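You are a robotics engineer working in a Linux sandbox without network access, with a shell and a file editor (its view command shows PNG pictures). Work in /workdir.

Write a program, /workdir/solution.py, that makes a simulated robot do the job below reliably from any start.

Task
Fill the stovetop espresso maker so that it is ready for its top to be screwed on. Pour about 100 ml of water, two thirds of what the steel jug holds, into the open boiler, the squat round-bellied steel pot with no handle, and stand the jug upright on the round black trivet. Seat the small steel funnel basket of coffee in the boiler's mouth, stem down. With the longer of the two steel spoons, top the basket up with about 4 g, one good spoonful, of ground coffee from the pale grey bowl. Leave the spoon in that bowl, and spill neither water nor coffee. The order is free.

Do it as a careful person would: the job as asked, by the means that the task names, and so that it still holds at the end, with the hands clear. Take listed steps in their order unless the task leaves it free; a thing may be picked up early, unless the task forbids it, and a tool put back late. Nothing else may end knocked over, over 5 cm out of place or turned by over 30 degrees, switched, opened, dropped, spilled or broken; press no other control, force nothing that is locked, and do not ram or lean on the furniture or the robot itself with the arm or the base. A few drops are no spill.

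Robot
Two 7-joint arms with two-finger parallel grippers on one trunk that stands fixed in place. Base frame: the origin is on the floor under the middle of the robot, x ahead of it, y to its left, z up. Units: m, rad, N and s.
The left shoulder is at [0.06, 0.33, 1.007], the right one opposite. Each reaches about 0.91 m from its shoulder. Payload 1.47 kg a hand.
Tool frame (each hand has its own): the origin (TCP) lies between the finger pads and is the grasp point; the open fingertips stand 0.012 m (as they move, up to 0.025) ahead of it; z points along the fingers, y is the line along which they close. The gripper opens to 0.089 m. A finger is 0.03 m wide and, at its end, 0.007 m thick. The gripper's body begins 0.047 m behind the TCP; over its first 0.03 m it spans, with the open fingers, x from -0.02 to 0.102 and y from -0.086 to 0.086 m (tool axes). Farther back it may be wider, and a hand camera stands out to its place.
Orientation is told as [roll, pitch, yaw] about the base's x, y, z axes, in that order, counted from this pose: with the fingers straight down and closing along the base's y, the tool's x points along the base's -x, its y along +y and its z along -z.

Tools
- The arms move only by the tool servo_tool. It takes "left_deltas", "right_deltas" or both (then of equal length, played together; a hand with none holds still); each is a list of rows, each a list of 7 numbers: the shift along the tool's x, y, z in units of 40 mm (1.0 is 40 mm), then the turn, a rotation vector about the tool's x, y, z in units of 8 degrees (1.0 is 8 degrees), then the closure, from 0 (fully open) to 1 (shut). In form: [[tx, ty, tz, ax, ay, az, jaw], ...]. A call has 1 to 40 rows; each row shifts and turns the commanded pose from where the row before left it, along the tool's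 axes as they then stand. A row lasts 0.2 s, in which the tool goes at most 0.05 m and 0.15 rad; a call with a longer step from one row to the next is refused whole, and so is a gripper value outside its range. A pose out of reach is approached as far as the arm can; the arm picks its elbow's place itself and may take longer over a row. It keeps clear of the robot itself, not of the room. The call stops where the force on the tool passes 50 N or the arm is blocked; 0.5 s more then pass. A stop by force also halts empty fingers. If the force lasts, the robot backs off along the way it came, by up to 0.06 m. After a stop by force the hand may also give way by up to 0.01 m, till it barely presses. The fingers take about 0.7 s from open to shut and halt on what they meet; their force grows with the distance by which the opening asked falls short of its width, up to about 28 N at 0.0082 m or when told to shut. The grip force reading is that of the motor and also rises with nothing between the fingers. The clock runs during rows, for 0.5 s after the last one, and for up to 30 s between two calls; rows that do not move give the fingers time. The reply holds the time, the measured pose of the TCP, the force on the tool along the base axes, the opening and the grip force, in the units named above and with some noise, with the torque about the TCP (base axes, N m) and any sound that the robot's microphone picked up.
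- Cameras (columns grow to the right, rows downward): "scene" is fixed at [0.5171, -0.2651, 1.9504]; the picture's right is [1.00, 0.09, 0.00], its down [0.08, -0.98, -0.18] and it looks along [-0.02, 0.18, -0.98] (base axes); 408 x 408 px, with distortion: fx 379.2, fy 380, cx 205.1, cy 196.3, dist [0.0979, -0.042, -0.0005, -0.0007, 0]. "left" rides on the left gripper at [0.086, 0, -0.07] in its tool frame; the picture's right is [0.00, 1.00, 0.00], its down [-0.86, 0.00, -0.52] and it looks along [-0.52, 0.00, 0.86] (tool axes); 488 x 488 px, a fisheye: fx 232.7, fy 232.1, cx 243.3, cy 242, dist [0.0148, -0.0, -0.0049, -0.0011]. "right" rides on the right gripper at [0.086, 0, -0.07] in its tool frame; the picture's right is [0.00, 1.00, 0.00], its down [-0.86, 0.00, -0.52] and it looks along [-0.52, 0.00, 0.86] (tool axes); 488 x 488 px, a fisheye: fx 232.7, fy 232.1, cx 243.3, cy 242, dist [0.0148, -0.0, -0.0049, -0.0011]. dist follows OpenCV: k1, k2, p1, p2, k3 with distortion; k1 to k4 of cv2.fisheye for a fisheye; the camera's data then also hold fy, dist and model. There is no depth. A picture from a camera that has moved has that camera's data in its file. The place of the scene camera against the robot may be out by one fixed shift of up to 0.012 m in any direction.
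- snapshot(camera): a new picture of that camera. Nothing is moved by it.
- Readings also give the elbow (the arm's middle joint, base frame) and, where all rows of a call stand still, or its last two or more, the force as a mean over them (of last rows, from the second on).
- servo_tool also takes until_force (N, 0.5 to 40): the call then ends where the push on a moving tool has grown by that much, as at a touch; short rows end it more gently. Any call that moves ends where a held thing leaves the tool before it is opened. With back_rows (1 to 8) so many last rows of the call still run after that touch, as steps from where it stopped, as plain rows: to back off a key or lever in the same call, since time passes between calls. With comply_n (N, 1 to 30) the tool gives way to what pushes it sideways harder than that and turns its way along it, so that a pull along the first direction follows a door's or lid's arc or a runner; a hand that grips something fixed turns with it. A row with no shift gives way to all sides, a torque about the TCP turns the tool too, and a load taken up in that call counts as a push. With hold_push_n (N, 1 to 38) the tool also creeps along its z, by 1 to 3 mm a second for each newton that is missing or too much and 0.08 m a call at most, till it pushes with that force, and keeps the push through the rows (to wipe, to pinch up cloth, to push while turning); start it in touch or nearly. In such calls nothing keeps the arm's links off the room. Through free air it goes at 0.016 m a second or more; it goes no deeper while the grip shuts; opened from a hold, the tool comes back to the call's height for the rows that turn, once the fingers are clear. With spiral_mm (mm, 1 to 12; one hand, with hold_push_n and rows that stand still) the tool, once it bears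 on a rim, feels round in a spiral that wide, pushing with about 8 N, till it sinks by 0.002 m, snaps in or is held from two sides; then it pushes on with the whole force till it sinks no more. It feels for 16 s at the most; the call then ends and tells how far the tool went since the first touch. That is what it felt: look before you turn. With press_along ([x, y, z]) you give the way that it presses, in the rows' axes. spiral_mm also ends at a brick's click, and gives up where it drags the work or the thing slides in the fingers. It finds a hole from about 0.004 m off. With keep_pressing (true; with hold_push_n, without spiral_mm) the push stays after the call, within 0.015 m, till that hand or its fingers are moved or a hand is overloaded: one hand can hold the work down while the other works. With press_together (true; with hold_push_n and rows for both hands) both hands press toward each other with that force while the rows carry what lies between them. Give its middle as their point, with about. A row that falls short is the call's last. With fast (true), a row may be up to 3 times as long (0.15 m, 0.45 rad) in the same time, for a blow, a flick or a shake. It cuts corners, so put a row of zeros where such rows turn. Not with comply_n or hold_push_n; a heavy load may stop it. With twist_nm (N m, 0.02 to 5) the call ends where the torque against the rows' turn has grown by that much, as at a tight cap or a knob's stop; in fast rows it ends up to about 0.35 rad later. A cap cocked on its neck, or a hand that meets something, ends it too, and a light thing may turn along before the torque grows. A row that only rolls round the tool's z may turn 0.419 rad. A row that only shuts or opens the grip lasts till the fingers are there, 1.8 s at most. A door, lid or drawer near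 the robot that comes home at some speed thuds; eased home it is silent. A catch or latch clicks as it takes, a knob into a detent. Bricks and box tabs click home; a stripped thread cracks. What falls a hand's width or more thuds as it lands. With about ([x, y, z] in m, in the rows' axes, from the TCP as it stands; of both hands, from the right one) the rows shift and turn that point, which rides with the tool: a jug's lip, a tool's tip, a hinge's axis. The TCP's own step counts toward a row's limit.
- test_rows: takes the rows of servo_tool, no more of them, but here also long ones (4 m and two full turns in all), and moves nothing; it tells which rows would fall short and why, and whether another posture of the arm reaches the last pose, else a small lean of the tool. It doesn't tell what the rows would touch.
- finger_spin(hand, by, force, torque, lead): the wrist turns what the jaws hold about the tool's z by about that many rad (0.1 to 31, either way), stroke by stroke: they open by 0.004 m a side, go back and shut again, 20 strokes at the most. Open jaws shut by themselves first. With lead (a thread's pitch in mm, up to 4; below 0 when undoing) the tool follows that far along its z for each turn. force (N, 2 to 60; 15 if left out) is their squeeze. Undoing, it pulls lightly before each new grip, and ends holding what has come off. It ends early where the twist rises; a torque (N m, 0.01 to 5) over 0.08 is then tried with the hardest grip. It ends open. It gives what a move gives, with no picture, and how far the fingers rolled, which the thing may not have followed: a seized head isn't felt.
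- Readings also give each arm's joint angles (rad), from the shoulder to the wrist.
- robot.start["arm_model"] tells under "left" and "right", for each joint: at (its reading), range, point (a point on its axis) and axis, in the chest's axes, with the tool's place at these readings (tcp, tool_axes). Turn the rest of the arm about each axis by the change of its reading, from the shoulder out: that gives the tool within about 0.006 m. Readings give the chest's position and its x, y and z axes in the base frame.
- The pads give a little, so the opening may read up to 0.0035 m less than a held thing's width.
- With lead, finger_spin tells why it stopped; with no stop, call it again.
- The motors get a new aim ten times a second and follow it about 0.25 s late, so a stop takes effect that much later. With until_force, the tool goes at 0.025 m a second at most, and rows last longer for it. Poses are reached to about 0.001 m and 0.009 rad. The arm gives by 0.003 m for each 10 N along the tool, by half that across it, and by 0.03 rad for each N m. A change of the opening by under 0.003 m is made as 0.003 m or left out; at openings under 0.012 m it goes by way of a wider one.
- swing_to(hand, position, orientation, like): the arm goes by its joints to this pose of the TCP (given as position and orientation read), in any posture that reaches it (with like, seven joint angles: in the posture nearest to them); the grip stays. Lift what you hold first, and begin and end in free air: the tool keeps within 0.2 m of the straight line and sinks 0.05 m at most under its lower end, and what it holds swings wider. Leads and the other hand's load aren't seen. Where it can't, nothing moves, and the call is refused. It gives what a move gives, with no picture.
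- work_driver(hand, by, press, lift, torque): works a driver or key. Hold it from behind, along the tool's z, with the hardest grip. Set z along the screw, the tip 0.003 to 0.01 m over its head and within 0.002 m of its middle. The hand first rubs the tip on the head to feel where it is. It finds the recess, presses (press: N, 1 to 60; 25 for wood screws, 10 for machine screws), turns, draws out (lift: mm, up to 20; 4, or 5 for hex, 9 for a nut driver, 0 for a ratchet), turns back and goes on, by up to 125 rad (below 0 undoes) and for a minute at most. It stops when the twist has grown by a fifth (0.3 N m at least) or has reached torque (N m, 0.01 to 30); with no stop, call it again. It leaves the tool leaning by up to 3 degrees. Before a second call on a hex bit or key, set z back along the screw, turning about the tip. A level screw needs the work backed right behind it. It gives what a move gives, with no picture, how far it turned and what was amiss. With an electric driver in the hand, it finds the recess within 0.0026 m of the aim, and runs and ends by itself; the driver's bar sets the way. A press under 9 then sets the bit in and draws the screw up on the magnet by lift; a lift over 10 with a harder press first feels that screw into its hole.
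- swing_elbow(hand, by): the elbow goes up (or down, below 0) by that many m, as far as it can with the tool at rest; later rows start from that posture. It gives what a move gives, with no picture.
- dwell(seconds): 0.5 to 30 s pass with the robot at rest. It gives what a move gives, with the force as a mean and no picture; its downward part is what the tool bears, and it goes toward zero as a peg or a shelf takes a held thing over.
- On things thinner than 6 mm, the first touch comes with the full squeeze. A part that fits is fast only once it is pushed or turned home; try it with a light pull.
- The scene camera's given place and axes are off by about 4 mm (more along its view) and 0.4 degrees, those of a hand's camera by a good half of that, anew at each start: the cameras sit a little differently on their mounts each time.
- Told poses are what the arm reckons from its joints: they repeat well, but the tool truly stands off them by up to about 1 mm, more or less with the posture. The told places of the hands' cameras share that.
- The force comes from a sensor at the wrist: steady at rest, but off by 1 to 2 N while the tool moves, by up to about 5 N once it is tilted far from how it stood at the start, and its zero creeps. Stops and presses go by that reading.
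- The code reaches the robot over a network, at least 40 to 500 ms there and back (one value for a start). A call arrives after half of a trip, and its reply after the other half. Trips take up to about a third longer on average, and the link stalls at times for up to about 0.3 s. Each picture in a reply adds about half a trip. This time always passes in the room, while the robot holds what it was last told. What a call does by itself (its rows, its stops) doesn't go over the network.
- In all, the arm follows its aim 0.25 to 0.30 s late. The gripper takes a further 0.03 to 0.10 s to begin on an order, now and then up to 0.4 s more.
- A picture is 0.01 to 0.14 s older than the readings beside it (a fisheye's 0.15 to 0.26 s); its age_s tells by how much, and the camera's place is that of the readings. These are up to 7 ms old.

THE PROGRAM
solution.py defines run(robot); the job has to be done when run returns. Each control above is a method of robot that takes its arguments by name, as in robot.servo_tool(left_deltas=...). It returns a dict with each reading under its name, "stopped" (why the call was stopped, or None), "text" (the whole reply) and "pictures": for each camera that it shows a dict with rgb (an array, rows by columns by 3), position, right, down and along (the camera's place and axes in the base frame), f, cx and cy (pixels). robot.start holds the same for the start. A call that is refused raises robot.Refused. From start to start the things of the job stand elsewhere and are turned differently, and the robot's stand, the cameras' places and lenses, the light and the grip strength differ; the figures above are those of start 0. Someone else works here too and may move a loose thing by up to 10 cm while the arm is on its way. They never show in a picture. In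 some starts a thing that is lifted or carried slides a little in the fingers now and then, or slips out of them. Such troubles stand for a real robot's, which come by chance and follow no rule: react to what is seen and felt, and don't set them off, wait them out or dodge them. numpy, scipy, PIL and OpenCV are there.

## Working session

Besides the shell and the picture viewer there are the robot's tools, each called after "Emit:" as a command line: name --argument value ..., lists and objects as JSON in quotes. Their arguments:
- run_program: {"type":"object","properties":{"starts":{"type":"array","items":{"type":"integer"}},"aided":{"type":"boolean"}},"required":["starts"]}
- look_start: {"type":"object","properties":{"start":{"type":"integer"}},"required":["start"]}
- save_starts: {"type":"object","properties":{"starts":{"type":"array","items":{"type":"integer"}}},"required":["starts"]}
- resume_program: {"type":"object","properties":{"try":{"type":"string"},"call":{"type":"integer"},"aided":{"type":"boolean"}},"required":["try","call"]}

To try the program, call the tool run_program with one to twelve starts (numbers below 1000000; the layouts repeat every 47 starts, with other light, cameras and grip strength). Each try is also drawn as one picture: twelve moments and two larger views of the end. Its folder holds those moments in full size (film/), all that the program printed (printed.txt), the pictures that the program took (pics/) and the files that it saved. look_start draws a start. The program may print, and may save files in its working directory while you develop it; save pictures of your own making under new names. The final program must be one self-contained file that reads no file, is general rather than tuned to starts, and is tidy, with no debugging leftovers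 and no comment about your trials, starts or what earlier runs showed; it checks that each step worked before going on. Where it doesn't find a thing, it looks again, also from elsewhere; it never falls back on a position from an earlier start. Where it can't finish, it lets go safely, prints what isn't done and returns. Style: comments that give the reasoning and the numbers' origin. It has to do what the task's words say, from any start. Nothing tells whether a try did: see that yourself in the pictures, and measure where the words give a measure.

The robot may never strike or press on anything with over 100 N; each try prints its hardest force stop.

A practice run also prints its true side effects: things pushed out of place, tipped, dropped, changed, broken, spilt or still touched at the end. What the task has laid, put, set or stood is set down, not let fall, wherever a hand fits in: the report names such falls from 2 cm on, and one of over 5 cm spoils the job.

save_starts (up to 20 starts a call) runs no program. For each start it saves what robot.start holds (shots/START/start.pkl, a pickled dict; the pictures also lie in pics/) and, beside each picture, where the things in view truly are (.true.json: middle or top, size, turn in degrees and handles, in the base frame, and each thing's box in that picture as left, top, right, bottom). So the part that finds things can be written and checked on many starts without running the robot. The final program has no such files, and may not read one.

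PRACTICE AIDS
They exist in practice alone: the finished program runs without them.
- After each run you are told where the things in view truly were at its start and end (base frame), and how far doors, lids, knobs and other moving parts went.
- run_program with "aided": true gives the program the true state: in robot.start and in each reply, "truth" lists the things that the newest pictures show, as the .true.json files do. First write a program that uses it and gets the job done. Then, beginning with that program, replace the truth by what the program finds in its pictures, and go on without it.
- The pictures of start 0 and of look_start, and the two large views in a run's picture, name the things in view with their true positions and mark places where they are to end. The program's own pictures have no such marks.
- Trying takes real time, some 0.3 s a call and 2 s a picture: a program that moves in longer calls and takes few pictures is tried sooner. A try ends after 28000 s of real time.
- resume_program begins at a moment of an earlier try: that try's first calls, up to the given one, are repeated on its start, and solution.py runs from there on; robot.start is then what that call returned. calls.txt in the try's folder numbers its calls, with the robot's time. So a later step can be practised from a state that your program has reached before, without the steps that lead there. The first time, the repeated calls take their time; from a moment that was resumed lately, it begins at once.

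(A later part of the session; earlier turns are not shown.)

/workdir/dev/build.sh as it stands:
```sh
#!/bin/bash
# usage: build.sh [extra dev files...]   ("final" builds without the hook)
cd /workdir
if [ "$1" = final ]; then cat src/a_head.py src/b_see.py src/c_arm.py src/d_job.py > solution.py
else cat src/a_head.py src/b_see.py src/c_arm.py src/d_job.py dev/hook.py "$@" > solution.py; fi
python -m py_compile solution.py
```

```bash
cd /workdir; sed -n 661,960p src/d_job.py; cat dev/hook.py dev/brief.sh
```

```text
        low, tilt = bearing_of(basket[:, 2]), tilt_of(basket)
        basket = pose(basket[:3, 3], turn(Z, low) @ turn(Y, tilt))
        seat = pose((*(basket[:3, 3] - 0.013 * np.sin(tilt) * heading(low))[:2], SEATED_RIM), turn(Z, low))
        # Raised by 0.036, the cup is over the rim and can swing upright.
        steps = [basket, at_height(basket, SEATED_RIM + 0.036), shifted(seat, 0.036 * Z), seat]
        options = []
        # The fingers close along the axis of the tilt. Best, the hand leans as the basket does.
        for lean in tilt - np.array([0, 12, 24, 36]) * DEG:
            # They stay 0.002 over the rim, of which they cover 0.01 to either side.
            depth = min(0.009, basket[2, 3] - RIM['boiler'] - 0.002 - 0.01 * abs(np.sin(lean)))
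            for facing in (0, np.pi):
                grip = pose((0, 0, 0), turn(Y, lean - tilt)) @ pose((FLANGE_TIPS - depth) * Z, hand(facing))
                options.append(Option(tilt - lean, [shifted(basket @ grip, 0.04 * Z)] + [step @ grip for step in steps]))
        arm, plan = self.either_arm('straighten the basket', lambda arm: self.plans(
            arm, [option._replace(route=[self.overhead(arm, option.route[0]), *option.route]) for option in options],
            swing=True, touching=['boiler']))
        above, grip, raised, upright, home = plan.route[1:]
        arm.go([above], speed=0.1)
        arm.go([grip], speed=0.04)
        for jaw in (0.18, 0.22, 0.26, 1.0):
            arm.grip(jaw)
        try:
            # Any wider, and the fingers would have the boiler's neck.
            if HELD_GAP['basket'][0] < arm.gap < HELD_GAP['basket'][1]:
                arm.go([blend(grip, raised, 0.6), upright], speed=0.03, spin=0.3)
                arm.go([blend(upright, home, 0.1)])
                arm.feel(home, 2)
        finally:
            arm.grip(0.12)

    def seat_basket(self):
        if not self.lodged:
            self.lodge_basket()
        for _ in range(4):
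            basket = self.see_basket()
            if tilt_of(basket) < 4 * DEG and basket[2, 3] < SEATED_RIM + 0.004:
                self.things['boiler'] = pose((*basket[:2, 3], SEATED_RIM))
                return
            self.straighten(basket)
        raise Setback('the basket does not lie flat in the boiler')

    # ---- coffee

    @staticmethod
    def spoon_grip(facing, lean):
        """The hand's pose in the frame of a spoon that lies flat."""
        axes = hand(facing * DEG, lean * DEG)
        # The fingertips' lowest corner goes down to the hob beside the neck.
        corner = np.array([-0.015 * np.clip(lean / 15, -1, 1), 0, 0.025])
        back = SPOON_GRIP_BACK + 0.01 * (facing != 0 or lean < 20)
        return pose((-back, 0, HOB - RIM['spoon']) - axes @ corner, axes)

    def spoon_plans(self, arm, spoons, grips):
        """Ways down to the spoon, for each of its frames and each (cost, grip). Their notes number both."""
        options = []
        for i, spoon in enumerate(spoons):
            for j, (cost, grip) in enumerate(grips):
                # On its face, the spoon has its neck on the hob and is taken further back.
                down = at_height(spoon, RIM['spoon']) @ shifted(grip, -0.018 * X * upturned(spoon))
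                options.append(Option(cost, [self.overhead(arm, down), self.overhead(arm, down, down[2, 3] + 0.04), down], (i, j)))
        return self.plans(arm, options, swing=True, gap=(1 - SPOON_JAW) * OPEN_GAP, touching=['spoon'])

    def lift_spoon(self, arm, grips, skew=0):
        """Pinch the spoon's neck. With the hand set askew by some degrees, the pads turn the spoon into line."""
        wide = SPOON_JAW - abs(skew) / 175
        above, down = self.approach(arm, 'spoon', lambda spoon: self.spoon_plans(arm, [skewed(spoon, skew)], grips), wide)
        arm.go([above, shifted(down, 0.018 * Z)], speed=0.08)
        arm.feel(shifted(down, -0.006 * Z), 3)
        arm.go([shifted(arm.now, 0.0007 * Z)])
        # A first pinch centres the spoon, which may roll as it is pushed; let go, it lies flat again.
        for jaw in (*np.arange(wide, 0.8, 0.06)[1:], 0.89, 0.84):
            arm.grip(jaw)
        self.things['spoon'] = skewed(self.things['spoon'], skew)
        self.take(arm, 'spoon')
        self.carry([self.overhead(arm, arm.now, arm.now[2, 3] + 0.03)], speed=0.08)

    def scooping_grips(self):
        """The grips with which the left arm can scoop from the bowl and go on to the basket, each with its cost."""
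        arm, grips = self.left, []
        for lean in (25, 35, 45, 55, 62):
            grip = self.spoon_grip(0, lean)
            in_hand = np.linalg.inv(grip)
            strokes = [self.poses(SCOOPING, arm.away(self.things['bowl'][:3, 3]) + bearing * DEG, in_hand)
                       for bearing in range(-60, 61, 30)]
            options = [Option(abs(lean - 35) / 100, [self.overhead(arm, stroke[0]), *stroke]) for stroke in strokes]
            plans = with_sequel(self.plans(arm, options, swing=True, gap=0.007, touching=['bowl', 'spoon']),
                                lambda plan: self.deliveries(arm, 'spoon', in_hand, TIPPING, plan.angles[-1]), 3)
            if plans:
                grips.append((least_cost(plans), grip))
        return grips

    def free_places(self, height):
        """Frames in which the spoon would lie clear of everything else."""
        places = []
        for x in (0.52, 0.60, 0.68):
            for y in (-0.14, -0.04, 0.06, 0.2, 0.34):
                for bearing in self.left.away(np.array([x, y])) + np.array([-50, 0, 50, 115, 180, -115]) * DEG:
                    place = pose((x, y, height) + SPOON_GRIP_BACK * heading(bearing), turn(Z, bearing))
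                    if np.min(self.distances(np.array(self.load('spoon', place)), ['spoon'])) > 0.035:
                        places.append(place)
        return places

    def move_spoon(self, wanted):
        """Lay the spoon where one of the wanted grips can take it, or at least nearer to the left arm."""
        places = self.free_places(self.things['spoon'][2, 3])
        worth = [3 + 10 * np.linalg.norm(place[:2, 3] - self.left.shoulder[:2]) for place in places]
        for plan in self.spoon_plans(self.left, places, wanted):
            worth[plan.note[0]] = min(worth[plan.note[0]], plan.cost)
        grips = [(abs(lean) / 100, self.spoon_grip(facing, lean)) for facing in (0, 180) for lean in (-20, 0, 20, 35, 50, 62)]
        skews, choices = (0, -18, 18, -35, 35), []
        for arm in (self.left, self.right):
            picks = self.spoon_plans(arm, [skewed(self.things['spoon'], skew) for skew in skews], grips)
            # The best way for each grip; a skew makes it less sure.
            best = {}
            for pick in ranked(pick._replace(cost=pick.cost + abs(skews[pick.note[0]]) / 20) for pick in picks):
                best.setdefault(pick.note[1], pick)
            for index, pick in list(best.items())[:3]:
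                grip = (pick.cost, grips[index][1])
                choices += [put._replace(cost=put.cost + worth[put.note[0]], note=(arm, places[put.note[0]], grip, skews[pick.note[0]]))
                            for put in self.spoon_plans(arm, places, [grip])]
        if not choices:
            raise Setback('neither arm has a way to move the spoon')
        arm, place, grip, skew = ranked(choices)[0].note
        self.lift_spoon(arm, [grip], skew)
        self.rise(arm)
        plan = arm.swing('lay the spoon down', self.spoon_plans(arm, [place], [grip]))
        self.carry(plan.route[1:2])
        self.carry([shifted(plan.route[2], 0.015 * Z)], speed=0.08)
        arm.feel(shifted(plan.route[2], -0.006 * Z), 2)
        self.release(place[2, 3], SPOON_JAW)
        arm.go(plan.route[1:2], speed=0.08)

    def roll_spoon_over(self):
        """Stand an upturned spoon's head on its edge, two thirds of the way over, and let it sink on to its back.

        The hand cannot go all the way round with it, as it would end under the hob.
        """
        arm, options = self.holder, []
        self.rise(arm)
        for place in self.free_places(HOB + 0.025):
            for dip, roll in ((35, 120), (35, -120), (45, 120), (45, -120)):
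                down = place @ pose((0, 0, 0), turn(Y, dip * DEG) @ turn(X, roll * DEG)) @ np.linalg.inv(self.in_hand)
                away = shifted(down, -0.09 * heading(bearing_of(down[:, 2])))
                options.append(Option(dip / 100, [self.overhead(arm, down), shifted(down, 0.03 * Z), down, away]))
        plan = arm.swing('turn the spoon over', self.plans(arm, options, swing=True, gap=0.03))
        self.carry(plan.route[1:2], speed=0.1)
        self.carry(plan.route[2:3], speed=0.04)
        self.lost = self.held
        self.release(RIM['spoon'], 0.66)
        arm.go(plan.route[3:], speed=0.04)
        self.survey()

    def see_roll(self):
        """How far the spoon is rolled about its neck. The pads and the counter have set the rest of its pose."""
        spoon = self.holder.now @ self.in_hand
        frame, score = fit([self.view(self.holder)], 'spoon', spoon, SLACK['spoon'], spoon @ NECK, count=800)
        # Pinched anywhere but at its neck, it would not agree this well.
        if score < 0.9 * SURE:
            raise Setback('the spoon is not to be seen in the fingers')
        roll = Rotation.from_matrix(np.linalg.solve(spoon @ NECK, frame @ NECK)[:3, :3]).as_rotvec()[0]
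        self.in_hand = self.in_hand @ NECK @ pose((0, 0, 0), turn(X, roll)) @ np.linalg.inv(NECK)
        return roll

    def take_spoon(self):
        """Get the spoon into the left hand, hollow side up and in a grip that can scoop."""
        for count in range(8):
            if self.held and self.fit_to_scoop:
                return
            if self.held:
                self.put_back()
            self.park(self.right)
            self.rise(self.left)
            spoon = self.things['spoon']
            # The nearer the hand lies along the handle, the less it swings as it rolls the spoon.
            wanted = [(0, self.spoon_grip(0, 62))] if upturned(spoon) else self.scooping_grips()
            self.fit_to_scoop = False
            if not self.spoon_plans(self.left, [spoon], wanted):
                self.park(self.left)
                self.move_spoon(wanted)
            elif upturned(spoon):
                self.lift_spoon(self.left, wanted)
                self.roll_spoon_over()
            else:
                self.lift_spoon(self.left, wanted)
                # From some 14 degrees on, the squeeze slowly rolls it further. Put back level, it may be pinched better.
                self.fit_to_scoop = abs(self.see_roll()) < (10 + 2 * count) * DEG or not self.ways_back()
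        raise Setback('the spoon cannot be brought within reach')

    def heaped(self):
        """Whether there is coffee on the spoon."""
        front = self.holder.now @ self.in_hand @ pose(0.013 * X)
        return is_coffee(self.view(self.holder).sample(sheet(front, 0.009, 0.001)).astype(float)).mean() > HEAPED

    def scoop(self):
        stroke = self.poses(SCOOPING, self.deliver('scoop', SCOOPING, sequel=TIPPING))
        self.carry(stroke[1:2], speed=0.1)
        self.carry(stroke[2:], speed=0.03, spin=0.25)
        if not self.heaped():
            raise Setback('the spoon came up empty')

    def tip_in(self):
        path = self.poses(TIPPING, self.deliver('empty the spoon', TIPPING))
        self.carry(path[1:3], speed=0.06)
        self.tipped = True
        self.carry(path[3:], speed=0.03, spin=0.2)
        self.carry([path[1], path[0]], speed=0.08)
        if self.heaped():
            raise Setback('the coffee has stayed on the spoon')

    def top_up(self):
        self.take_spoon()
        if not self.heaped() and not self.tipped:
            self.scoop()
        self.tip_in()

    def leave_spoon(self):
        arm = self.left
        self.take_spoon()
        self.carry(self.poses(LEAVING, self.deliver('leave the spoon', LEAVING))[1:], speed=0.04)
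        laid = arm.now @ self.in_hand
        self.release(RIM['spoon'], 0.8)
        del self.things['spoon']
        arm.go([self.overhead(arm, arm.now, arm.now[2, 3] + 0.05)], speed=0.05)
        arm.grip(0.0)
        score = fit([self.view(arm)], 'spoon', laid, (0.005, 0.005, 0.003, 8 * DEG, 4 * DEG, 5 * DEG))[1]
        if score < 0.75 * SURE:
            self.lost = 'spoon'
            raise Setback('the spoon is not to be seen in the bowl')

    # ---- setbacks

    def ways_back(self):
        """Plans to bring what is held close over the place where it stood. Their note is the hand's pose there."""
        arm, name = self.holder, self.held
        down, up = self.origin @ np.linalg.inv(self.in_hand), self.overhead(arm, arm.now)
        options = [Option(0, [up, *way, shifted(down, 0.025 * Z)], down) for way in ways(up, self.overhead(arm, down))]
        return self.plans(arm, options, gap=arm.gap, load=self.load(name, self.in_hand), touching=[name])

    def put_back(self):
        arm, name = self.holder, self.held
        plan = arm.choose(f'put the {name} back', self.ways_back())
        self.carry(plan.route, speed=0.1, spin=0.4)
        self.set_down(plan.note)
        self.release(self.origin[2, 3], 0.8 * (name == 'spoon'))
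        # Round the spoon the fingers stand on the counter, perhaps aslant; they open little and leave along themselves.
        if name == 'spoon':
            arm.go([arm.now @ pose(-0.04 * Z)], speed=0.05)
        self.withdraw(arm)

    def withdraw(self, arm):
        """Take an empty hand up. A finger that may be in the jug's handle is first drawn out along itself."""
        if 'jug' in self.things and apart(arm.now, shifted(self.things['jug'], -0.04 * Z))[0] < 0.05:
            arm.slide(shifted(arm.now, -0.07 * arm.now[:3, 2]))
        self.rise(arm)

    def recover(self, regrip):
        """Get back to a known state: empty hands open and up, and all things found anew."""
        if self.held and not self.holds():
            self.lost = self.held
            self.release(self.origin[2, 3])
        if self.held and regrip:
            self.put_back()
        for arm in (self.left, self.right):
            if arm is not self.holder:
                self.withdraw(arm)
        self.survey()

    def attempt(self, step):
        """Do a step, with up to four more tries; the later ones with a new grip. Tells whether it worked."""
        for count in range(5):
            self.variety = 0.2 * count
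            try:
                if count:
                    self.recover(regrip=count > 2)
                step()
                return True
            except (Setback, self.robot.Refused) as setback:
                print(f'Setback: {setback}.')
        return False

    def finish(self):
        """Leave both hands empty and clear."""
        if self.held and self.holds():
            self.put_back()
        elif self.held:
            self.release(self.origin[2, 3])
        for arm in (self.left, self.right):
            self.withdraw(arm)
            self.park(arm)


def run(robot):
    job = Job(robot)
    # The water has to go in before the basket, and a basket is best filled where it cannot tip.
    steps = [('find the things', job.survey), ('pour the water', job.pour), ('stand the jug on the trivet', job.stand_jug),
             ('seat the basket', job.seat_basket), ('top up the coffee', job.top_up), ('leave the spoon in the bowl', job.leave_spoon)]
    while steps and job.attempt(steps[0][1]):
        del steps[0]
    job.attempt(job.finish)
    print('Not done: ' + '; '.join(task for task, _ in steps) + '.' if steps else 'The espresso maker is ready for its top.')

# ================= development hook (not part of the final program)
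import pickle as _pk, time as _tm, traceback as _tb
np.set_printoptions(precision=4, suppress=True, linewidth=170)
_NAMES = {'jug': 'steel milk jug', 'boiler': 'moka pot', 'basket': 'coffee funnel basket', 'bowl': 'cereal bowl', 'trivet': 'trivet', 'spoon': 'spoon'}
_TRUTH, _LOG, _T, _OUT = {}, [], [0.0], []
_print = print
def _say(*a):
    _OUT.append(' '.join(str(x) for x in a))
    if globals().get('_LOUD'): _print(*a)
print = _say
def _true(name):
    t = _TRUTH.get(_NAMES[name])
    if t is None: return None
    c = np.array(t.get('top', t.get('centre')), float); yaw = t['yaw'] * DEG
    if name == 'jug': return pose((*(c - 0.0185 * heading(yaw))[:2], c[2] + 0.055), turn(Z, yaw))
    if name == 'spoon': return pose((*(c + 0.065 * heading(yaw))[:2], RIM[name]), turn(Z, yaw))
    return pose((*c[:2], RIM[name]))
class _Spy:
    def __init__(s, robot):
        s.r = robot; s.start = robot.start; s.Refused = robot.Refused; s.last = robot.start; s.n = 0; s.note(robot.start)
        _LOG.append(dict(tag='start', start={k: v for k, v in robot.start.items()}))
    def note(s, r):
        for t in r.get('truth') or []: _TRUTH[t['name']] = t
    def __getattr__(s, name):
        def call(**kw):
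            if _T[0] > globals().get('_LIMIT', 1100): raise RuntimeError('dev time limit')
            try: r = getattr(s.r, name)(**kw)
            except s.Refused as e: s.n += 1; print(f'   [{s.n}] refused {name}:', str(e)[:150]); raise
            s.note(r); s.n += 1
            if name == 'test_rows':
                if 'every row is in reach' not in r: print(f'   [{s.n}] test_rows:', r['text'][:260].replace('\n', ' '))
                return r
            if name == 'snapshot':
                st = [f.name for f in _tb.extract_stack() if f.name not in ('call', 'g', 'view', 'run', '<module>', '_run', '_run_code', '_run_module_code', '_look', '_inspect', 'attempt')][-3:]
                _LOG.append(dict(tag='/'.join(st), n=s.n, cam=kw['camera'], pic=r['pictures'][kw['camera']], truth=dict(_TRUTH), fresh=[t['name'] for t in r.get('truth') or []],
                                 reply={k: v for k, v in s.last.items() if k not in ('pictures', 'truth', 'text')}))
            else:
                s.last = r; _T[0] = r['time']
                if r['stopped'] and 'as much as was asked' not in r['stopped']: print(f'   [{s.n} t={r["time"]}] stopped:', r['stopped'][:110])
            return r
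        return call
def _trace(cls, names):
    for n in names:
        def wrapf(f, n=n):
            def g(self, *a, **k):
                t = _tm.time(); r = f(self, *a, **k)
                _say(f'[{getattr(self.robot, "n", 0)} t={_T[0]:.0f}] {n} ({_tm.time() - t:.0f}s real)'); return r
            return g
        if hasattr(cls, n): setattr(cls, n, wrapf(getattr(cls, n)))
if not globals().get("_QUIET"): _trace(Job, ['survey', 'turn_jug', 'move_spoon', 'roll_spoon_over', 'lift_jug', 'pour', 'stand_jug', 'lodge_basket', 'straighten', 'seat_basket', 'lift_spoon', 'scoop', 'tip_in', 'leave_spoon', 'recover'])
_find, _insp = Job.find, Job.inspect
def _tfind(self, name, views, guess, reach):
    R = _find(self, name, views, guess, reach); F = R[0]; T = _true(name); s = ''
    if F is not None and T is not None:
        s = 'err %.1f,%.1f' % tuple((F - T)[:2, 3] * 1000) + (' %.1fd' % (wrap(bearing_of(F[:, 0]) - bearing_of(T[:, 0])) / DEG) if name in HEADED else '')
    if F is not None and reach < 0.2: s += ' moved %.1f' % (apart(F, guess)[0] * 1000)
    _LOG[-1].setdefault('found', {})[name] = (guess, F)
    _OUT.append(f'  find {self.robot.n} {_LOG[-1]["tag"]} {name} {"NONE" if F is None else s} ({R[1]:.2f})'); return R
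def _inspect(self, **k):
    old = self.in_hand; _LOG[-1]['dummy'] = 0
    try: return _insp(self, **k)
    finally:
        _LOG[-1]['in_hand'] = (self.held, old, self.in_hand); t = _TRUTH.get(_NAMES[self.held]); F = self.holder.now @ self.in_hand; s = ''
        if t and 'centre' in t:
            c = F @ {'jug': (0.0185, 0, -0.055, 1), 'basket': (0, 0, -0.031, 1), 'spoon': (-0.065, 0, -0.005, 1)}[self.held]
            s = f'err {((c[:3] - t["centre"]) @ self.holder.now[:3, :3] * 1000).round(1)} tilt {np.arccos(min(F[2, 2], 1)) / DEG:.1f}/{t["tilt"]}'
        d = apart(old, self.in_hand)
        _OUT.append(f'  inspect {self.robot.n} {_LOG[-1]["tag"]} {self.held} ({_LAST['score']:.2f}) change {d[0] * 1000:.1f}mm {d[1] / DEG:.1f}d gap {self.holder.gap} {s}')
Job.find, Job.inspect = _tfind, _inspect
_LAST = {'score': 0, 'share': 0}
_fit, _isc = fit, is_coffee
def fit(*a, **k):
    r = _fit(*a, **k); _LAST['score'] = r[1]; return r
def is_coffee(c):
    r = _isc(c); _LAST['share'] = r.mean(); return r
def _after(name, text):
    f = getattr(Job, name)
    def g(self, *a, **k):
        r = f(self, *a, **k); _OUT.append(text(self, r, a)); return r
    setattr(Job, name, g)
_after('weigh', lambda j, r, a: f'   weigh {r:.2f} kept {j.kept:.0f}')
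_after('pour', lambda j, r, a: f'kept {j.kept:.0f} weighed {j.fill:.0f} poured {j.poured:.0f}')
_after('see_basket', lambda j, r, a: f'basket {_LAST["score"]:.2f} {tilt_of(r) / DEG:.1f} {r[:3, 3]}')
_after('heaped', lambda j, r, a: f'heap {_LAST["share"]:.2f}')
_after('see_roll', lambda j, r, a: f'roll {r / DEG:.0f} {_LAST["score"]:.2f}')
_after('leave_spoon', lambda j, r, a: f'left {_LAST["score"]:.2f}')
_after('lift_spoon', lambda j, r, a: f'   pinch {a[0].side} skew {a[2:]} gap {a[0].gap}')
_choose = Arm.choose
def _tchoose(self, purpose, plans):
    r = _choose(self, purpose, plans); k = [p is r for p in plans].index(True)
    if purpose not in ('park', 'look round'): _OUT.append(f'   plan {purpose}: cost {r.cost:.2f} ' + f'q {r.angles[0].round(1)} -> {r.angles[-1].round(1)}' + (f' REJECTED {k}' if k else ''))
    return r
Arm.choose = _tchoose
_run = run
def run(robot):
    spy = _Spy(robot)
    try: _run(spy)
    except Exception: _OUT.append(_tb.format_exc()); _print(_tb.format_exc().strip().split('\n')[-1][:150])
    finally:
        if getattr(robot, 'fake', False) is not True: _pk.dump(_LOG, open('log.pkl', 'wb')); open('out.txt', 'w').write('\n'.join(_OUT))
#!/bin/bash
# one line a run
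for d in $(ls -d /workdir/runs/$1_* | sort -V); do echo -n "$(basename $d | cut -d_ -f2): "; grep -E '^kept|^basket|^roll|^heap|^left|ready|Not done' $d/out.txt | sed -E 's/kept ([0-9-]+) weighed ([0-9-]+) poured ([0-9-]+)/k\1w\2p\3/; s/basket ([0-9.]+) ([0-9.]+).*/b\2(\1)/; s/roll ([0-9-]+) ([0-9.]+)/r\1(\2)/; s/heap /h/; s/left /L/; s/The espresso.*/OK/' | tr '\n' ' '; echo; grep -E 'Setback|stopped|Error|refused|test_rows' $d/out.txt | cut -c1-130 | uniq -c | head -8; done
```

```bash
cd /workdir; cp src/d_job.py dev/d_job_v9.py; dev/build.sh; wc -l solution.py
```

```text
1606 solution.py
```

Emit:
run_program --starts '[107,108,109,110,111,114,115,116,117,118,119,120]' --aided true

```text
start 107: the program ran to its end; ended at 653 s after 335 calls; force stops 0; side effects: none; picture: runs/069_start107/film.png
truly, at the start (base frame, m): steel milk jug middle [0.359, -0.131, 0.965], turned 136.0 degrees; espresso maker boiler middle [0.396, 0.11, 0.944], turned 15.0 degrees; trivet top [0.607, -0.369, 0.928], turned -64.0 degrees; coffee funnel basket middle [0.408, 0.353, 0.941], turned -62.0 degrees; moka pot top [0.396, 0.11, 0.914], turned 15.0 degrees; spoon middle [0.655, -0.13, 0.921], turned 104.0 degrees; cereal bowl middle [0.616, 0.194, 0.942], turned -100.0 degrees; trivet middle [0.607, -0.369, 0.919], turned -64.0 degrees
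truly, at the end (base frame, m): steel milk jug middle [0.588, -0.369, 0.983], turned 179.0 degrees; espresso maker boiler middle [0.396, 0.11, 0.944], turned 15.0 degrees; trivet top [0.607, -0.369, 0.928], turned -64.0 degrees; coffee funnel basket middle [0.397, 0.11, 0.948], turned -79.0 degrees; moka pot top [0.396, 0.11, 0.914], turned 15.0 degrees; spoon middle [0.618, 0.239, 0.968], turned -90.0 degrees; cereal bowl middle [0.616, 0.194, 0.942], turned -100.0 degrees; sponge middle [0.61, -0.58, 0.926]; espresso cup middle [0.595, 0.63, 0.938], turned 150.0 degrees; trivet middle [0.607, -0.369, 0.919], turned -64.0 degrees
truly, parts that move: espresso maker lid turns from 0 (shut) to 108 (open) degrees: -0 at the start, -0 to -0 on the way, -0 at the end; swing-top jar lid turns from 0 (shut) to 192 (open) degrees: 192 at the start, 192 to 192 on the way, 192 at the end

start 108: the program ran to its end; ended at 386 s after 228 calls; force stops 0; side effects: none; picture: runs/069_start108/film.png
truly, at the start (base frame, m): steel milk jug middle [0.375, 0.072, 0.965], turned -26.0 degrees; espresso maker boiler middle [0.461, 0.305, 0.944], turned 10.0 degrees; trivet top [0.608, -0.321, 0.928], turned 78.0 degrees; coffee funnel basket middle [0.541, 0.186, 0.941], turned -1.0 degrees; moka pot top [0.461, 0.305, 0.914], turned 10.0 degrees; spoon middle [0.77, -0.013, 0.921], turned 4.0 degrees; cereal bowl middle [0.681, 0.282, 0.942], turned -138.0 degrees; oven temperature dial middle [0.325, 0.03, 0.802], turned to 0.0 degrees (shut 0.0, open 260.0)
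truly, at the end (base frame, m): steel milk jug middle [0.588, -0.318, 0.983], turned -180.0 degrees; espresso maker boiler middle [0.461, 0.305, 0.944], turned 9.0 degrees; trivet top [0.608, -0.321, 0.928], turned 78.0 degrees; coffee funnel basket middle [0.461, 0.306, 0.948], turned 29.0 degrees; moka pot top [0.461, 0.305, 0.914], turned 9.0 degrees; spoon middle [0.658, 0.323, 0.968], turned -59.0 degrees; cereal bowl middle [0.682, 0.281, 0.942], turned -138.0 degrees
truly, parts that move: oven temperature dial turns from 0 (shut) to 260 (open) degrees: 0 at the start, 0 to 0 on the way, 0 at the end; oven mode dial turns from 0 (shut) to 270 (open) degrees: 0 at the start, 0 to 0 on the way, 0 at the end; espresso maker lid turns from 0 (shut) to 108 (open) degrees: -0 at the start, -0 to -0 on the way, -0 at the end; cloth cupboard drawer slides from 0 (shut) to 475 (open) mm: 0 at the start, 0 to 0 on the way, 0 at the end; swing-top jar clasp turns from 0 (shut) to 75 (open) degrees: 33 at the start, 33 to 33 on the way, 33 at the end; rear right ring knob turns from 0 (shut) to 285 (open) degrees: 0 at the start, 0 to 0 on the way, 0 at the end; front right ring knob turns from 0 (shut) to 285 (open) degrees: 0 at the start, 0 to 0 on the way, 0 at the end; swing-top jar lid turns from 0 (shut) to 192 (open) degrees: 192 at the start, 192 to 192 on the way, 192 at the end

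start 109: the program ran to its end; ended at 402 s after 252 calls; force stops 0; side effects: none; picture: runs/069_start109/film.png
truly, at the start (base frame, m): steel milk jug middle [0.526, -0.101, 0.965], turned -106.0 degrees; espresso maker boiler middle [0.359, 0.064, 0.944], turned -112.0 degrees; trivet top [0.611, -0.307, 0.928], turned 5.0 degrees; coffee funnel basket middle [0.522, 0.226, 0.941], turned 143.0 degrees; moka pot top [0.359, 0.064, 0.914], turned -112.0 degrees; spoon middle [0.735, -0.047, 0.921], turned -95.0 degrees; cereal bowl middle [0.696, 0.228, 0.942], turned -10.0 degrees; trivet middle [0.611, -0.307, 0.919], turned 5.0 degrees
truly, at the end (base frame, m): steel milk jug middle [0.59, -0.305, 0.983], turned -179.0 degrees; espresso maker boiler middle [0.36, 0.064, 0.944], turned -112.0 degrees; trivet top [0.611, -0.307, 0.928], turned 5.0 degrees; coffee funnel basket middle [0.36, 0.063, 0.948], turned -177.0 degrees; moka pot top [0.36, 0.064, 0.914], turned -112.0 degrees; spoon middle [0.697, 0.274, 0.968], turned -91.0 degrees; cereal bowl middle [0.696, 0.228, 0.942], turned -10.0 degrees
truly, parts that move: espresso maker lid turns from 0 (shut) to 108 (open) degrees: -0 at the start, -0 to -0 on the way, -0 at the end; cloth cupboard drawer slides from 0 (shut) to 475 (open) mm: 0 at the start, 0 to 0 on the way, 0 at the end; rear right ring knob turns from 0 (shut) to 285 (open) degrees: 0 at the start, 0 to 0 on the way, 0 at the end; front right ring knob turns from 0 (shut) to 285 (open) degrees: 0 at the start, 0 to 0 on the way, 0 at the end; swing-top jar lid turns from 0 (shut) to 192 (open) degrees: 192 at the start, 192 to 192 on the way, 192 at the end; timer dial turns from 0 (shut) to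 300 (open) degrees: 0 at the start, 0 to 0 on the way, 0 at the end; swing-top jar clasp turns from 0 (shut) to 75 (open) degrees: 33 at the start, 33 to 33 on the way, 33 at the end; timer start key slides from 0 (shut) to 2 (open) mm: -0 at the start, -0 to -0 on the way, -0 at the end

start 110: the program ran to its end; ended at 370 s after 228 calls; force stops 0; side effects: none; picture: runs/069_start110/film.png
truly, at the start (base frame, m): steel milk jug middle [0.345, -0.155, 0.965], turned -12.0 degrees; espresso maker boiler middle [0.336, 0.097, 0.944], turned -179.0 degrees; trivet top [0.562, -0.252, 0.928], turned -122.0 degrees; coffee funnel basket middle [0.395, 0.309, 0.941], turned -65.0 degrees; moka pot top [0.336, 0.097, 0.914], turned -179.0 degrees; spoon middle [0.609, 0.014, 0.921], turned -8.0 degrees; cereal bowl middle [0.646, 0.235, 0.942], turned 112.0 degrees; trivet middle [0.562, -0.252, 0.919], turned -122.0 degrees
truly, at the end (base frame, m): steel milk jug middle [0.546, -0.254, 0.983], turned -167.0 degrees; espresso maker boiler middle [0.336, 0.097, 0.944], turned -179.0 degrees; trivet top [0.562, -0.252, 0.928], turned -122.0 degrees; coffee funnel basket middle [0.336, 0.098, 0.948], turned -88.0 degrees; moka pot top [0.336, 0.097, 0.914], turned -179.0 degrees; spoon middle [0.637, 0.28, 0.968], turned -74.0 degrees; cereal bowl middle [0.646, 0.235, 0.942], turned 112.0 degrees; sponge middle [0.61, -0.48, 0.926]
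truly, parts that move: espresso maker lid turns from 0 (shut) to 108 (open) degrees: -0 at the start, -0 to -0 on the way, -0 at the end; cloth cupboard drawer slides from 0 (shut) to 475 (open) mm: 0 at the start, 0 to 0 on the way, 0 at the end; swing-top jar lid turns from 0 (shut) to 192 (open) degrees: 192 at the start, 192 to 192 on the way, 192 at the end; swing-top jar clasp turns from 0 (shut) to 75 (open) degrees: 33 at the start, 33 to 33 on the way, 33 at the end

start 111: the program ran to its end; ended at 408 s after 208 calls; force stops 0; side effects: none; picture: runs/069_start111/film.png
truly, at the start (base frame, m): steel milk jug middle [0.365, -0.216, 0.965], turned 178.0 degrees; espresso maker boiler middle [0.411, 0.11, 0.944], turned -83.0 degrees; trivet top [0.579, -0.307, 0.928], turned 110.0 degrees; coffee funnel basket middle [0.453, 0.43, 0.941], turned -104.0 degrees; moka pot top [0.411, 0.11, 0.914], turned -83.0 degrees; spoon middle [0.729, -0.021, 0.921], turned -78.0 degrees; cereal bowl middle [0.609, 0.186, 0.942], turned 102.0 degrees
truly, at the end (base frame, m): steel milk jug middle [0.559, -0.304, 0.983], turned -180.0 degrees; espresso maker boiler middle [0.408, 0.11, 0.944], turned -83.0 degrees; trivet top [0.579, -0.307, 0.928], turned 110.0 degrees; coffee funnel basket middle [0.409, 0.11, 0.948], turned -143.0 degrees; moka pot top [0.408, 0.11, 0.914], turned -83.0 degrees; spoon middle [0.61, 0.233, 0.968], turned -88.0 degrees; cereal bowl middle [0.609, 0.186, 0.942], turned 102.0 degrees; sponge middle [0.61, -0.48, 0.926]; trivet middle [0.579, -0.307, 0.919], turned 110.0 degrees
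truly, parts that move: espresso maker lid turns from 0 (shut) to 108 (open) degrees: -0 at the start, -0 to -0 on the way, -0 at the end; cloth cupboard drawer slides from 0 (shut) to 475 (open) mm: 0 at the start, 0 to 0 on the way, 0 at the end; rear right ring knob turns from 0 (shut) to 285 (open) degrees: 0 at the start, 0 to 0 on the way, 0 at the end; front right ring knob turns from 0 (shut) to 285 (open) degrees: 0 at the start, 0 to 0 on the way, 0 at the end; swing-top jar clasp turns from 0 (shut) to 75 (open) degrees: 33 at the start, 33 to 33 on the way, 33 at the end; swing-top jar lid turns from 0 (shut) to 192 (open) degrees: 192 at the start, 192 to 192 on the way, 192 at the end

start 114: the program ran to its end; ended at 431 s after 277 calls; force stops 0; side effects: none; picture: runs/069_start114/film.png
truly, at the start (base frame, m): steel milk jug middle [0.403, -0.264, 0.965], turned 34.0 degrees; espresso maker boiler middle [0.419, 0.213, 0.944], turned 67.0 degrees; trivet top [0.623, -0.33, 0.928], turned -179.0 degrees; coffee funnel basket middle [0.376, -0.015, 0.941], turned -77.0 degrees; moka pot top [0.419, 0.213, 0.914], turned 67.0 degrees; spoon middle [0.716, -0.101, 0.921], turned 44.0 degrees; cereal bowl middle [0.734, 0.149, 0.942], turned -59.0 degrees
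truly, at the end (base frame, m): steel milk jug middle [0.603, -0.329, 0.983], turned -180.0 degrees; espresso maker boiler middle [0.419, 0.213, 0.944], turned 67.0 degrees; trivet top [0.623, -0.33, 0.928], turned -179.0 degrees; coffee funnel basket middle [0.419, 0.213, 0.948], turned -83.0 degrees; moka pot top [0.419, 0.213, 0.914], turned 67.0 degrees; spoon middle [0.723, 0.195, 0.968], turned -73.0 degrees; cereal bowl middle [0.734, 0.149, 0.942], turned -59.0 degrees
truly, parts that move: espresso maker lid turns from 0 (shut) to 108 (open) degrees: -0 at the start, -0 to -0 on the way, -0 at the end; cloth cupboard drawer slides from 0 (shut) to 475 (open) mm: 0 at the start, 0 to 0 on the way, 0 at the end; swing-top jar clasp turns from 0 (shut) to 75 (open) degrees: 33 at the start, 33 to 33 on the way, 33 at the end; swing-top jar lid turns from 0 (shut) to 192 (open) degrees: 192 at the start, 192 to 192 on the way, 192 at the end

start 115: the program ran to its end; ended at 403 s after 262 calls; force stops 0; side effects: none; picture: runs/069_start115/film.png
truly, at the start (base frame, m): steel milk jug middle [0.51, -0.231, 0.965], turned 19.0 degrees; espresso maker boiler middle [0.553, -0.071, 0.944], turned 28.0 degrees; trivet top [0.709, -0.382, 0.928], turned 102.0 degrees; coffee funnel basket middle [0.402, 0.103, 0.941], turned -141.0 degrees; moka pot top [0.553, -0.071, 0.914], turned 28.0 degrees; spoon middle [0.767, -0.123, 0.921], turned -83.0 degrees; cereal bowl middle [0.804, 0.067, 0.942], turned -73.0 degrees
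truly, at the end (base frame, m): steel milk jug middle [0.693, -0.37, 0.983], turned 150.0 degrees; espresso maker boiler middle [0.553, -0.072, 0.944], turned 27.0 degrees; trivet top [0.709, -0.382, 0.928], turned 101.0 degrees; coffee funnel basket middle [0.553, -0.072, 0.948], turned -156.0 degrees; moka pot top [0.553, -0.072, 0.914], turned 27.0 degrees; spoon middle [0.78, 0.108, 0.968], turned -59.0 degrees; cereal bowl middle [0.804, 0.067, 0.942], turned -74.0 degrees
truly, parts that move: oven mode dial turns from 0 (shut) to 270 (open) degrees: 0 at the start, 0 to 0 on the way, 0 at the end; oven door turns from 0 (shut) to 88 (open) degrees: -0 at the start, -0 to -0 on the way, -0 at the end; espresso maker lid turns from 0 (shut) to 108 (open) degrees: -0 at the start, -0 to -0 on the way, -0 at the end; swing-top jar clasp turns from 0 (shut) to 75 (open) degrees: 33 at the start, 33 to 33 on the way, 33 at the end; swing-top jar lid turns from 0 (shut) to 192 (open) degrees: 192 at the start, 192 to 192 on the way, 192 at the end; timer start key slides from 0 (shut) to 2 (open) mm: -0 at the start, -0 to -0 on the way, -0 at the end; timer dial turns from 0 (shut) to 300 (open) degrees: 0 at the start, 0 to 0 on the way, 0 at the end; rear right ring knob turns from 0 (shut) to 285 (open) degrees: 0 at the start, 0 to 0 on the way, 0 at the end

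start 116: the program ran to its end; ended at 395 s after 228 calls; force stops 0; side effects: none; picture: runs/069_start116/film.png
truly, at the start (base frame, m): steel milk jug middle [0.488, -0.315, 0.965], turned -36.0 degrees; espresso maker boiler middle [0.582, 0.011, 0.944], turned -110.0 degrees; trivet top [0.708, -0.42, 0.928], turned -179.0 degrees; coffee funnel basket middle [0.438, 0.037, 0.941], turned 138.0 degrees; moka pot top [0.582, 0.011, 0.914], turned -110.0 degrees; spoon middle [0.716, -0.136, 0.921], turned -9.0 degrees; cereal bowl middle [0.74, 0.226, 0.942], turned -17.0 degrees
truly, at the end (base frame, m): steel milk jug middle [0.69, -0.422, 0.983], turned -166.0 degrees; espresso maker boiler middle [0.582, 0.011, 0.944], turned -110.0 degrees; trivet top [0.708, -0.42, 0.928], turned -179.0 degrees; coffee funnel basket middle [0.582, 0.011, 0.948], turned 136.0 degrees; moka pot top [0.582, 0.011, 0.914], turned -110.0 degrees; spoon middle [0.707, 0.193, 0.968], turned 43.0 degrees; cereal bowl middle [0.74, 0.226, 0.942], turned -17.0 degrees
truly, parts that move: oven mode dial turns from 0 (shut) to 270 (open) degrees: 0 at the start, 0 to 0 on the way, 0 at the end; oven temperature dial turns from 0 (shut) to 260 (open) degrees: 0 at the start, 0 to 0 on the way, 0 at the end; espresso maker lid turns from 0 (shut) to 108 (open) degrees: -0 at the start, -0 to -0 on the way, -0 at the end; swing-top jar lid turns from 0 (shut) to 192 (open) degrees: 192 at the start, 192 to 192 on the way, 192 at the end; swing-top jar clasp turns from 0 (shut) to 75 (open) degrees: 33 at the start, 33 to 33 on the way, 33 at the end

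start 117: the program ran to its end; ended at 486 s after 263 calls; force stops 0; side effects: none; picture: runs/069_start117/film.png
truly, at the start (base frame, m): steel milk jug middle [0.482, -0.074, 0.965], turned -111.0 degrees; espresso maker boiler middle [0.348, 0.179, 0.944], turned 23.0 degrees; trivet top [0.612, -0.336, 0.928], turned 141.0 degrees; coffee funnel basket middle [0.38, 0.315, 0.941], turned 19.0 degrees; moka pot top [0.348, 0.179, 0.914], turned 23.0 degrees; spoon middle [0.644, 0.02, 0.921], turned 85.0 degrees; cereal bowl middle [0.653, 0.253, 0.942], turned 53.0 degrees
truly, at the end (base frame, m): steel milk jug middle [0.595, -0.345, 0.983], turned -166.0 degrees; espresso maker boiler middle [0.348, 0.178, 0.944], turned 23.0 degrees; trivet top [0.612, -0.336, 0.928], turned 141.0 degrees; coffee funnel basket middle [0.349, 0.178, 0.948], turned -15.0 degrees; moka pot top [0.348, 0.178, 0.914], turned 23.0 degrees; spoon middle [0.633, 0.293, 0.968], turned -60.0 degrees; cereal bowl middle [0.653, 0.253, 0.942], turned 53.0 degrees
truly, parts that move: espresso maker lid turns from 0 (shut) to 108 (open) degrees: -0 at the start, -0 to -0 on the way, -0 at the end; cloth cupboard drawer slides from 0 (shut) to 475 (open) mm: 0 at the start, 0 to 0 on the way, 0 at the end; swing-top jar clasp turns from 0 (shut) to 75 (open) degrees: 33 at the start, 33 to 33 on the way, 33 at the end; swing-top jar lid turns from 0 (shut) to 192 (open) degrees: 192 at the start, 192 to 192 on the way, 192 at the end

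start 118: the program ran to its end; ended at 402 s after 228 calls; force stops 0; side effects: none; picture: runs/069_start118/film.png
truly, at the start (base frame, m): steel milk jug middle [0.439, -0.045, 0.965], turned 76.0 degrees; espresso maker boiler middle [0.5, 0.093, 0.944], turned 1.0 degrees; trivet top [0.66, -0.326, 0.928], turned 167.0 degrees; coffee funnel basket middle [0.488, 0.401, 0.941], turned 64.0 degrees; moka pot top [0.5, 0.093, 0.914], turned 1.0 degrees; spoon middle [0.748, -0.092, 0.921], turned 17.0 degrees; cereal bowl middle [0.829, 0.137, 0.942], turned 90.0 degrees
truly, at the end (base frame, m): steel milk jug middle [0.642, -0.33, 0.983], turned -166.0 degrees; espresso maker boiler middle [0.5, 0.093, 0.944], turned 1.0 degrees; coffee funnel basket middle [0.5, 0.093, 0.948], turned 11.0 degrees; moka pot top [0.5, 0.093, 0.914], turned 1.0 degrees; spoon middle [0.788, 0.114, 0.968], turned 28.0 degrees; cereal bowl middle [0.829, 0.137, 0.942], turned 90.0 degrees; oven mode dial middle [0.375, 0.37, 0.802], turned to 0.0 degrees (shut 0.0, open 270.0)
truly, parts that move: oven mode dial turns from 0 (shut) to 270 (open) degrees: 0 at the start, 0 to 0 on the way, 0 at the end; oven temperature dial turns from 0 (shut) to 260 (open) degrees: 0 at the start, 0 to 0 on the way, 0 at the end; espresso maker lid turns from 0 (shut) to 108 (open) degrees: -0 at the start, -0 to -0 on the way, -0 at the end; cloth cupboard drawer slides from 0 (shut) to 475 (open) mm: 0 at the start, 0 to 0 on the way, 0 at the end; swing-top jar clasp turns from 0 (shut) to 75 (open) degrees: 33 at the start, 33 to 33 on the way, 33 at the end; swing-top jar lid turns from 0 (shut) to 192 (open) degrees: 192 at the start, 192 to 192 on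 the way, 192 at the end; timer start key slides from 0 (shut) to 2 (open) mm: -0 at the start, -0 to -0 on the way, -0 at the end; rear right ring knob turns from 0 (shut) to 285 (open) degrees: 0 at the start, 0 to 0 on the way, 0 at the end

start 119: the program ran to its end; ended at 476 s after 257 calls; force stops 0; side effects: none; picture: runs/069_start119/film.png
truly, at the start (base frame, m): steel milk jug middle [0.362, -0.133, 0.965], turned -111.0 degrees; espresso maker boiler middle [0.527, -0.054, 0.944], turned -53.0 degrees; trivet top [0.643, -0.327, 0.928], turned -49.0 degrees; coffee funnel basket middle [0.393, 0.419, 0.941], turned -145.0 degrees; moka pot top [0.527, -0.054, 0.914], turned -53.0 degrees; spoon middle [0.829, -0.097, 0.921], turned 160.0 degrees; cereal bowl middle [0.692, 0.154, 0.942], turned 119.0 degrees
truly, at the end (base frame, m): steel milk jug middle [0.629, -0.335, 0.983], turned -152.0 degrees; espresso maker boiler middle [0.527, -0.055, 0.944], turned -53.0 degrees; trivet top [0.643, -0.327, 0.928], turned -49.0 degrees; coffee funnel basket middle [0.527, -0.054, 0.948], turned 143.0 degrees; moka pot top [0.527, -0.055, 0.914], turned -53.0 degrees; spoon middle [0.646, 0.154, 0.968], turned 1.0 degrees; cereal bowl middle [0.692, 0.154, 0.942], turned 119.0 degrees
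truly, parts that move: espresso maker lid turns from 0 (shut) to 108 (open) degrees: -0 at the start, -0 to -0 on the way, -0 at the end; cloth cupboard drawer slides from 0 (shut) to 475 (open) mm: 0 at the start, 0 to 0 on the way, 0 at the end; front right ring knob turns from 0 (shut) to 285 (open) degrees: 0 at the start, 0 to 0 on the way, 0 at the end; rear right ring knob turns from 0 (shut) to 285 (open) degrees: 0 at the start, 0 to 0 on the way, 0 at the end; swing-top jar clasp turns from 0 (shut) to 75 (open) degrees: 33 at the start, 33 to 33 on the way, 33 at the end; timer start key slides from 0 (shut) to 2 (open) mm: -0 at the start, -0 to -0 on the way, -0 at the end; swing-top jar lid turns from 0 (shut) to 192 (open) degrees: 192 at the start, 192 to 192 on the way, 192 at the end

start 120: the program ran to its end; ended at 368 s after 228 calls; force stops 0; side effects: none; picture: runs/069_start120/film.png
truly, at the start (base frame, m): steel milk jug middle [0.488, -0.315, 0.965], turned 122.0 degrees; espresso maker boiler middle [0.372, 0.063, 0.944], turned 16.0 degrees; trivet top [0.674, -0.362, 0.928], turned -97.0 degrees; coffee funnel basket middle [0.444, 0.204, 0.941], turned -23.0 degrees; moka pot top [0.372, 0.063, 0.914], turned 16.0 degrees; spoon middle [0.636, -0.115, 0.921], turned -74.0 degrees; cereal bowl middle [0.706, 0.109, 0.942], turned 126.0 degrees
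truly, at the end (base frame, m): steel milk jug middle [0.656, -0.365, 0.983], turned -166.0 degrees; espresso maker boiler middle [0.373, 0.063, 0.944], turned 16.0 degrees; trivet top [0.674, -0.362, 0.928], turned -97.0 degrees; coffee funnel basket middle [0.372, 0.063, 0.948], turned -11.0 degrees; moka pot top [0.373, 0.063, 0.914], turned 16.0 degrees; spoon middle [0.706, 0.156, 0.968], turned -88.0 degrees; cereal bowl middle [0.706, 0.109, 0.942], turned 126.0 degrees; oven mode dial middle [0.325, 0.32, 0.802], turned to 0.0 degrees (shut 0.0, open 270.0)
truly, parts that move: espresso maker lid turns from 0 (shut) to 108 (open) degrees: -0 at the start, -0 to -0 on the way, -0 at the end; cloth cupboard drawer slides from 0 (shut) to 475 (open) mm: 0 at the start, 0 to 0 on the way, 0 at the end; oven door turns from 0 (shut) to 88 (open) degrees: -0 at the start, -0 to -0 on the way, -0 at the end; swing-top jar lid turns from 0 (shut) to 192 (open) degrees: 192 at the start, 192 to 192 on the way, 192 at the end; swing-top jar clasp turns from 0 (shut) to 75 (open) degrees: 33 at the start, 33 to 33 on the way, 33 at the end; timer start key slides from 0 (shut) to 2 (open) mm: -0 at the start, -0 to -0 on the way, -0 at the end; oven mode dial turns from 0 (shut) to 270 (open) degrees: 0 at the start, 0 to 0 on the way, 0 at the end
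```

```bash
cd /workdir; dev/brief.sh 069; grep -h 'weigh ' runs/069_*/out.txt | paste - - | head -20
```

```text
start107: k51w150p99 b24.5(0.69) b0.3(0.54) r0(0.48) h0.00 h0.99 h0.00 L0.39 OK 
      1    [224 t=427.0] stopped: stopped in row 5 (left hand): the held thing left the tool; the commanded pose is now the measured one
      1 Setback: the left hand was stopped: stopped in row 5 (left hand): the held thing left the tool; the commanded pose is now the meas
      1    [263 t=503.8] stopped: stopped in row 4 (left hand): the held thing left the tool; the commanded pose is now the measured one
      1 Setback: the left hand was stopped: stopped in row 4 (left hand): the held thing left the tool; the commanded pose is now the meas
start108: k50w150p100 b27.0(0.67) b0.4(0.53) r0(0.47) h0.00 h1.00 h0.00 L0.36 OK 
start109: k48w150p102 b25.4(0.67) b0.4(0.57) r-1(0.42) h0.00 h0.90 h0.12 L0.33 OK 
start110: k64w163p99 b26.8(0.67) b0.3(0.55) r-1(0.42) h0.00 h0.98 h0.11 L0.45 OK 
start111: k51w150p99 b25.3(0.68) b0.4(0.50) r-1(0.40) h0.00 h0.93 h0.00 L0.43 OK 
start114: k47w150p103 b31.9(0.63) b24.3(0.69) b0.4(0.53) r1(0.48) h0.00 h1.00 h0.00 L0.34 OK 
start115: k54w150p96 b21.8(0.64) b0.3(0.55) r2(0.42) h0.00 h1.00 h0.00 L0.35 OK 
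start116: k50w150p100 b26.3(0.64) b0.5(0.58) r2(0.43) h0.00 h1.00 h0.00 L0.39 OK 
start117: k51w150p99 b26.5(0.68) b0.4(0.51) r15(0.48) r13(0.48) h0.00 h1.00 h0.00 L0.42 OK 
start118: k49w150p101 b24.6(0.65) b0.9(0.52) r-1(0.47) h0.00 h1.00 h0.00 L0.40 OK 
start119: k55w155p101 b21.6(0.65) b0.4(0.61) r0(0.49) h0.00 h0.98 h0.00 L0.35 OK 
start120: k52w150p98 b25.8(0.70) b0.2(0.52) r0(0.48) h0.00 h1.00 h0.00 L0.36 OK 
   weigh -3.38 kept 150	   weigh -2.78 kept 77
   weigh -4.46 kept 150	   weigh -3.83 kept 80
   weigh -3.71 kept 150	   weigh -2.92 kept 78
   weigh -3.44 kept 150	   weigh -2.42 kept 80
   weigh -3.87 kept 150	   weigh -3.19 kept 82
   weigh -3.58 kept 150	   weigh -2.78 kept 80
   weigh -1.12 kept 150	   weigh -0.40 kept 79
   weigh -8.12 kept 150	   weigh -7.41 kept 80
   weigh -3.27 kept 150	   weigh -2.49 kept 78
   weigh -3.60 kept 150	   weigh -2.86 kept 77
   weigh -4.45 kept 150	   weigh -3.51 kept 80
   weigh -2.79 kept 150	   weigh -2.22 kept 79
```

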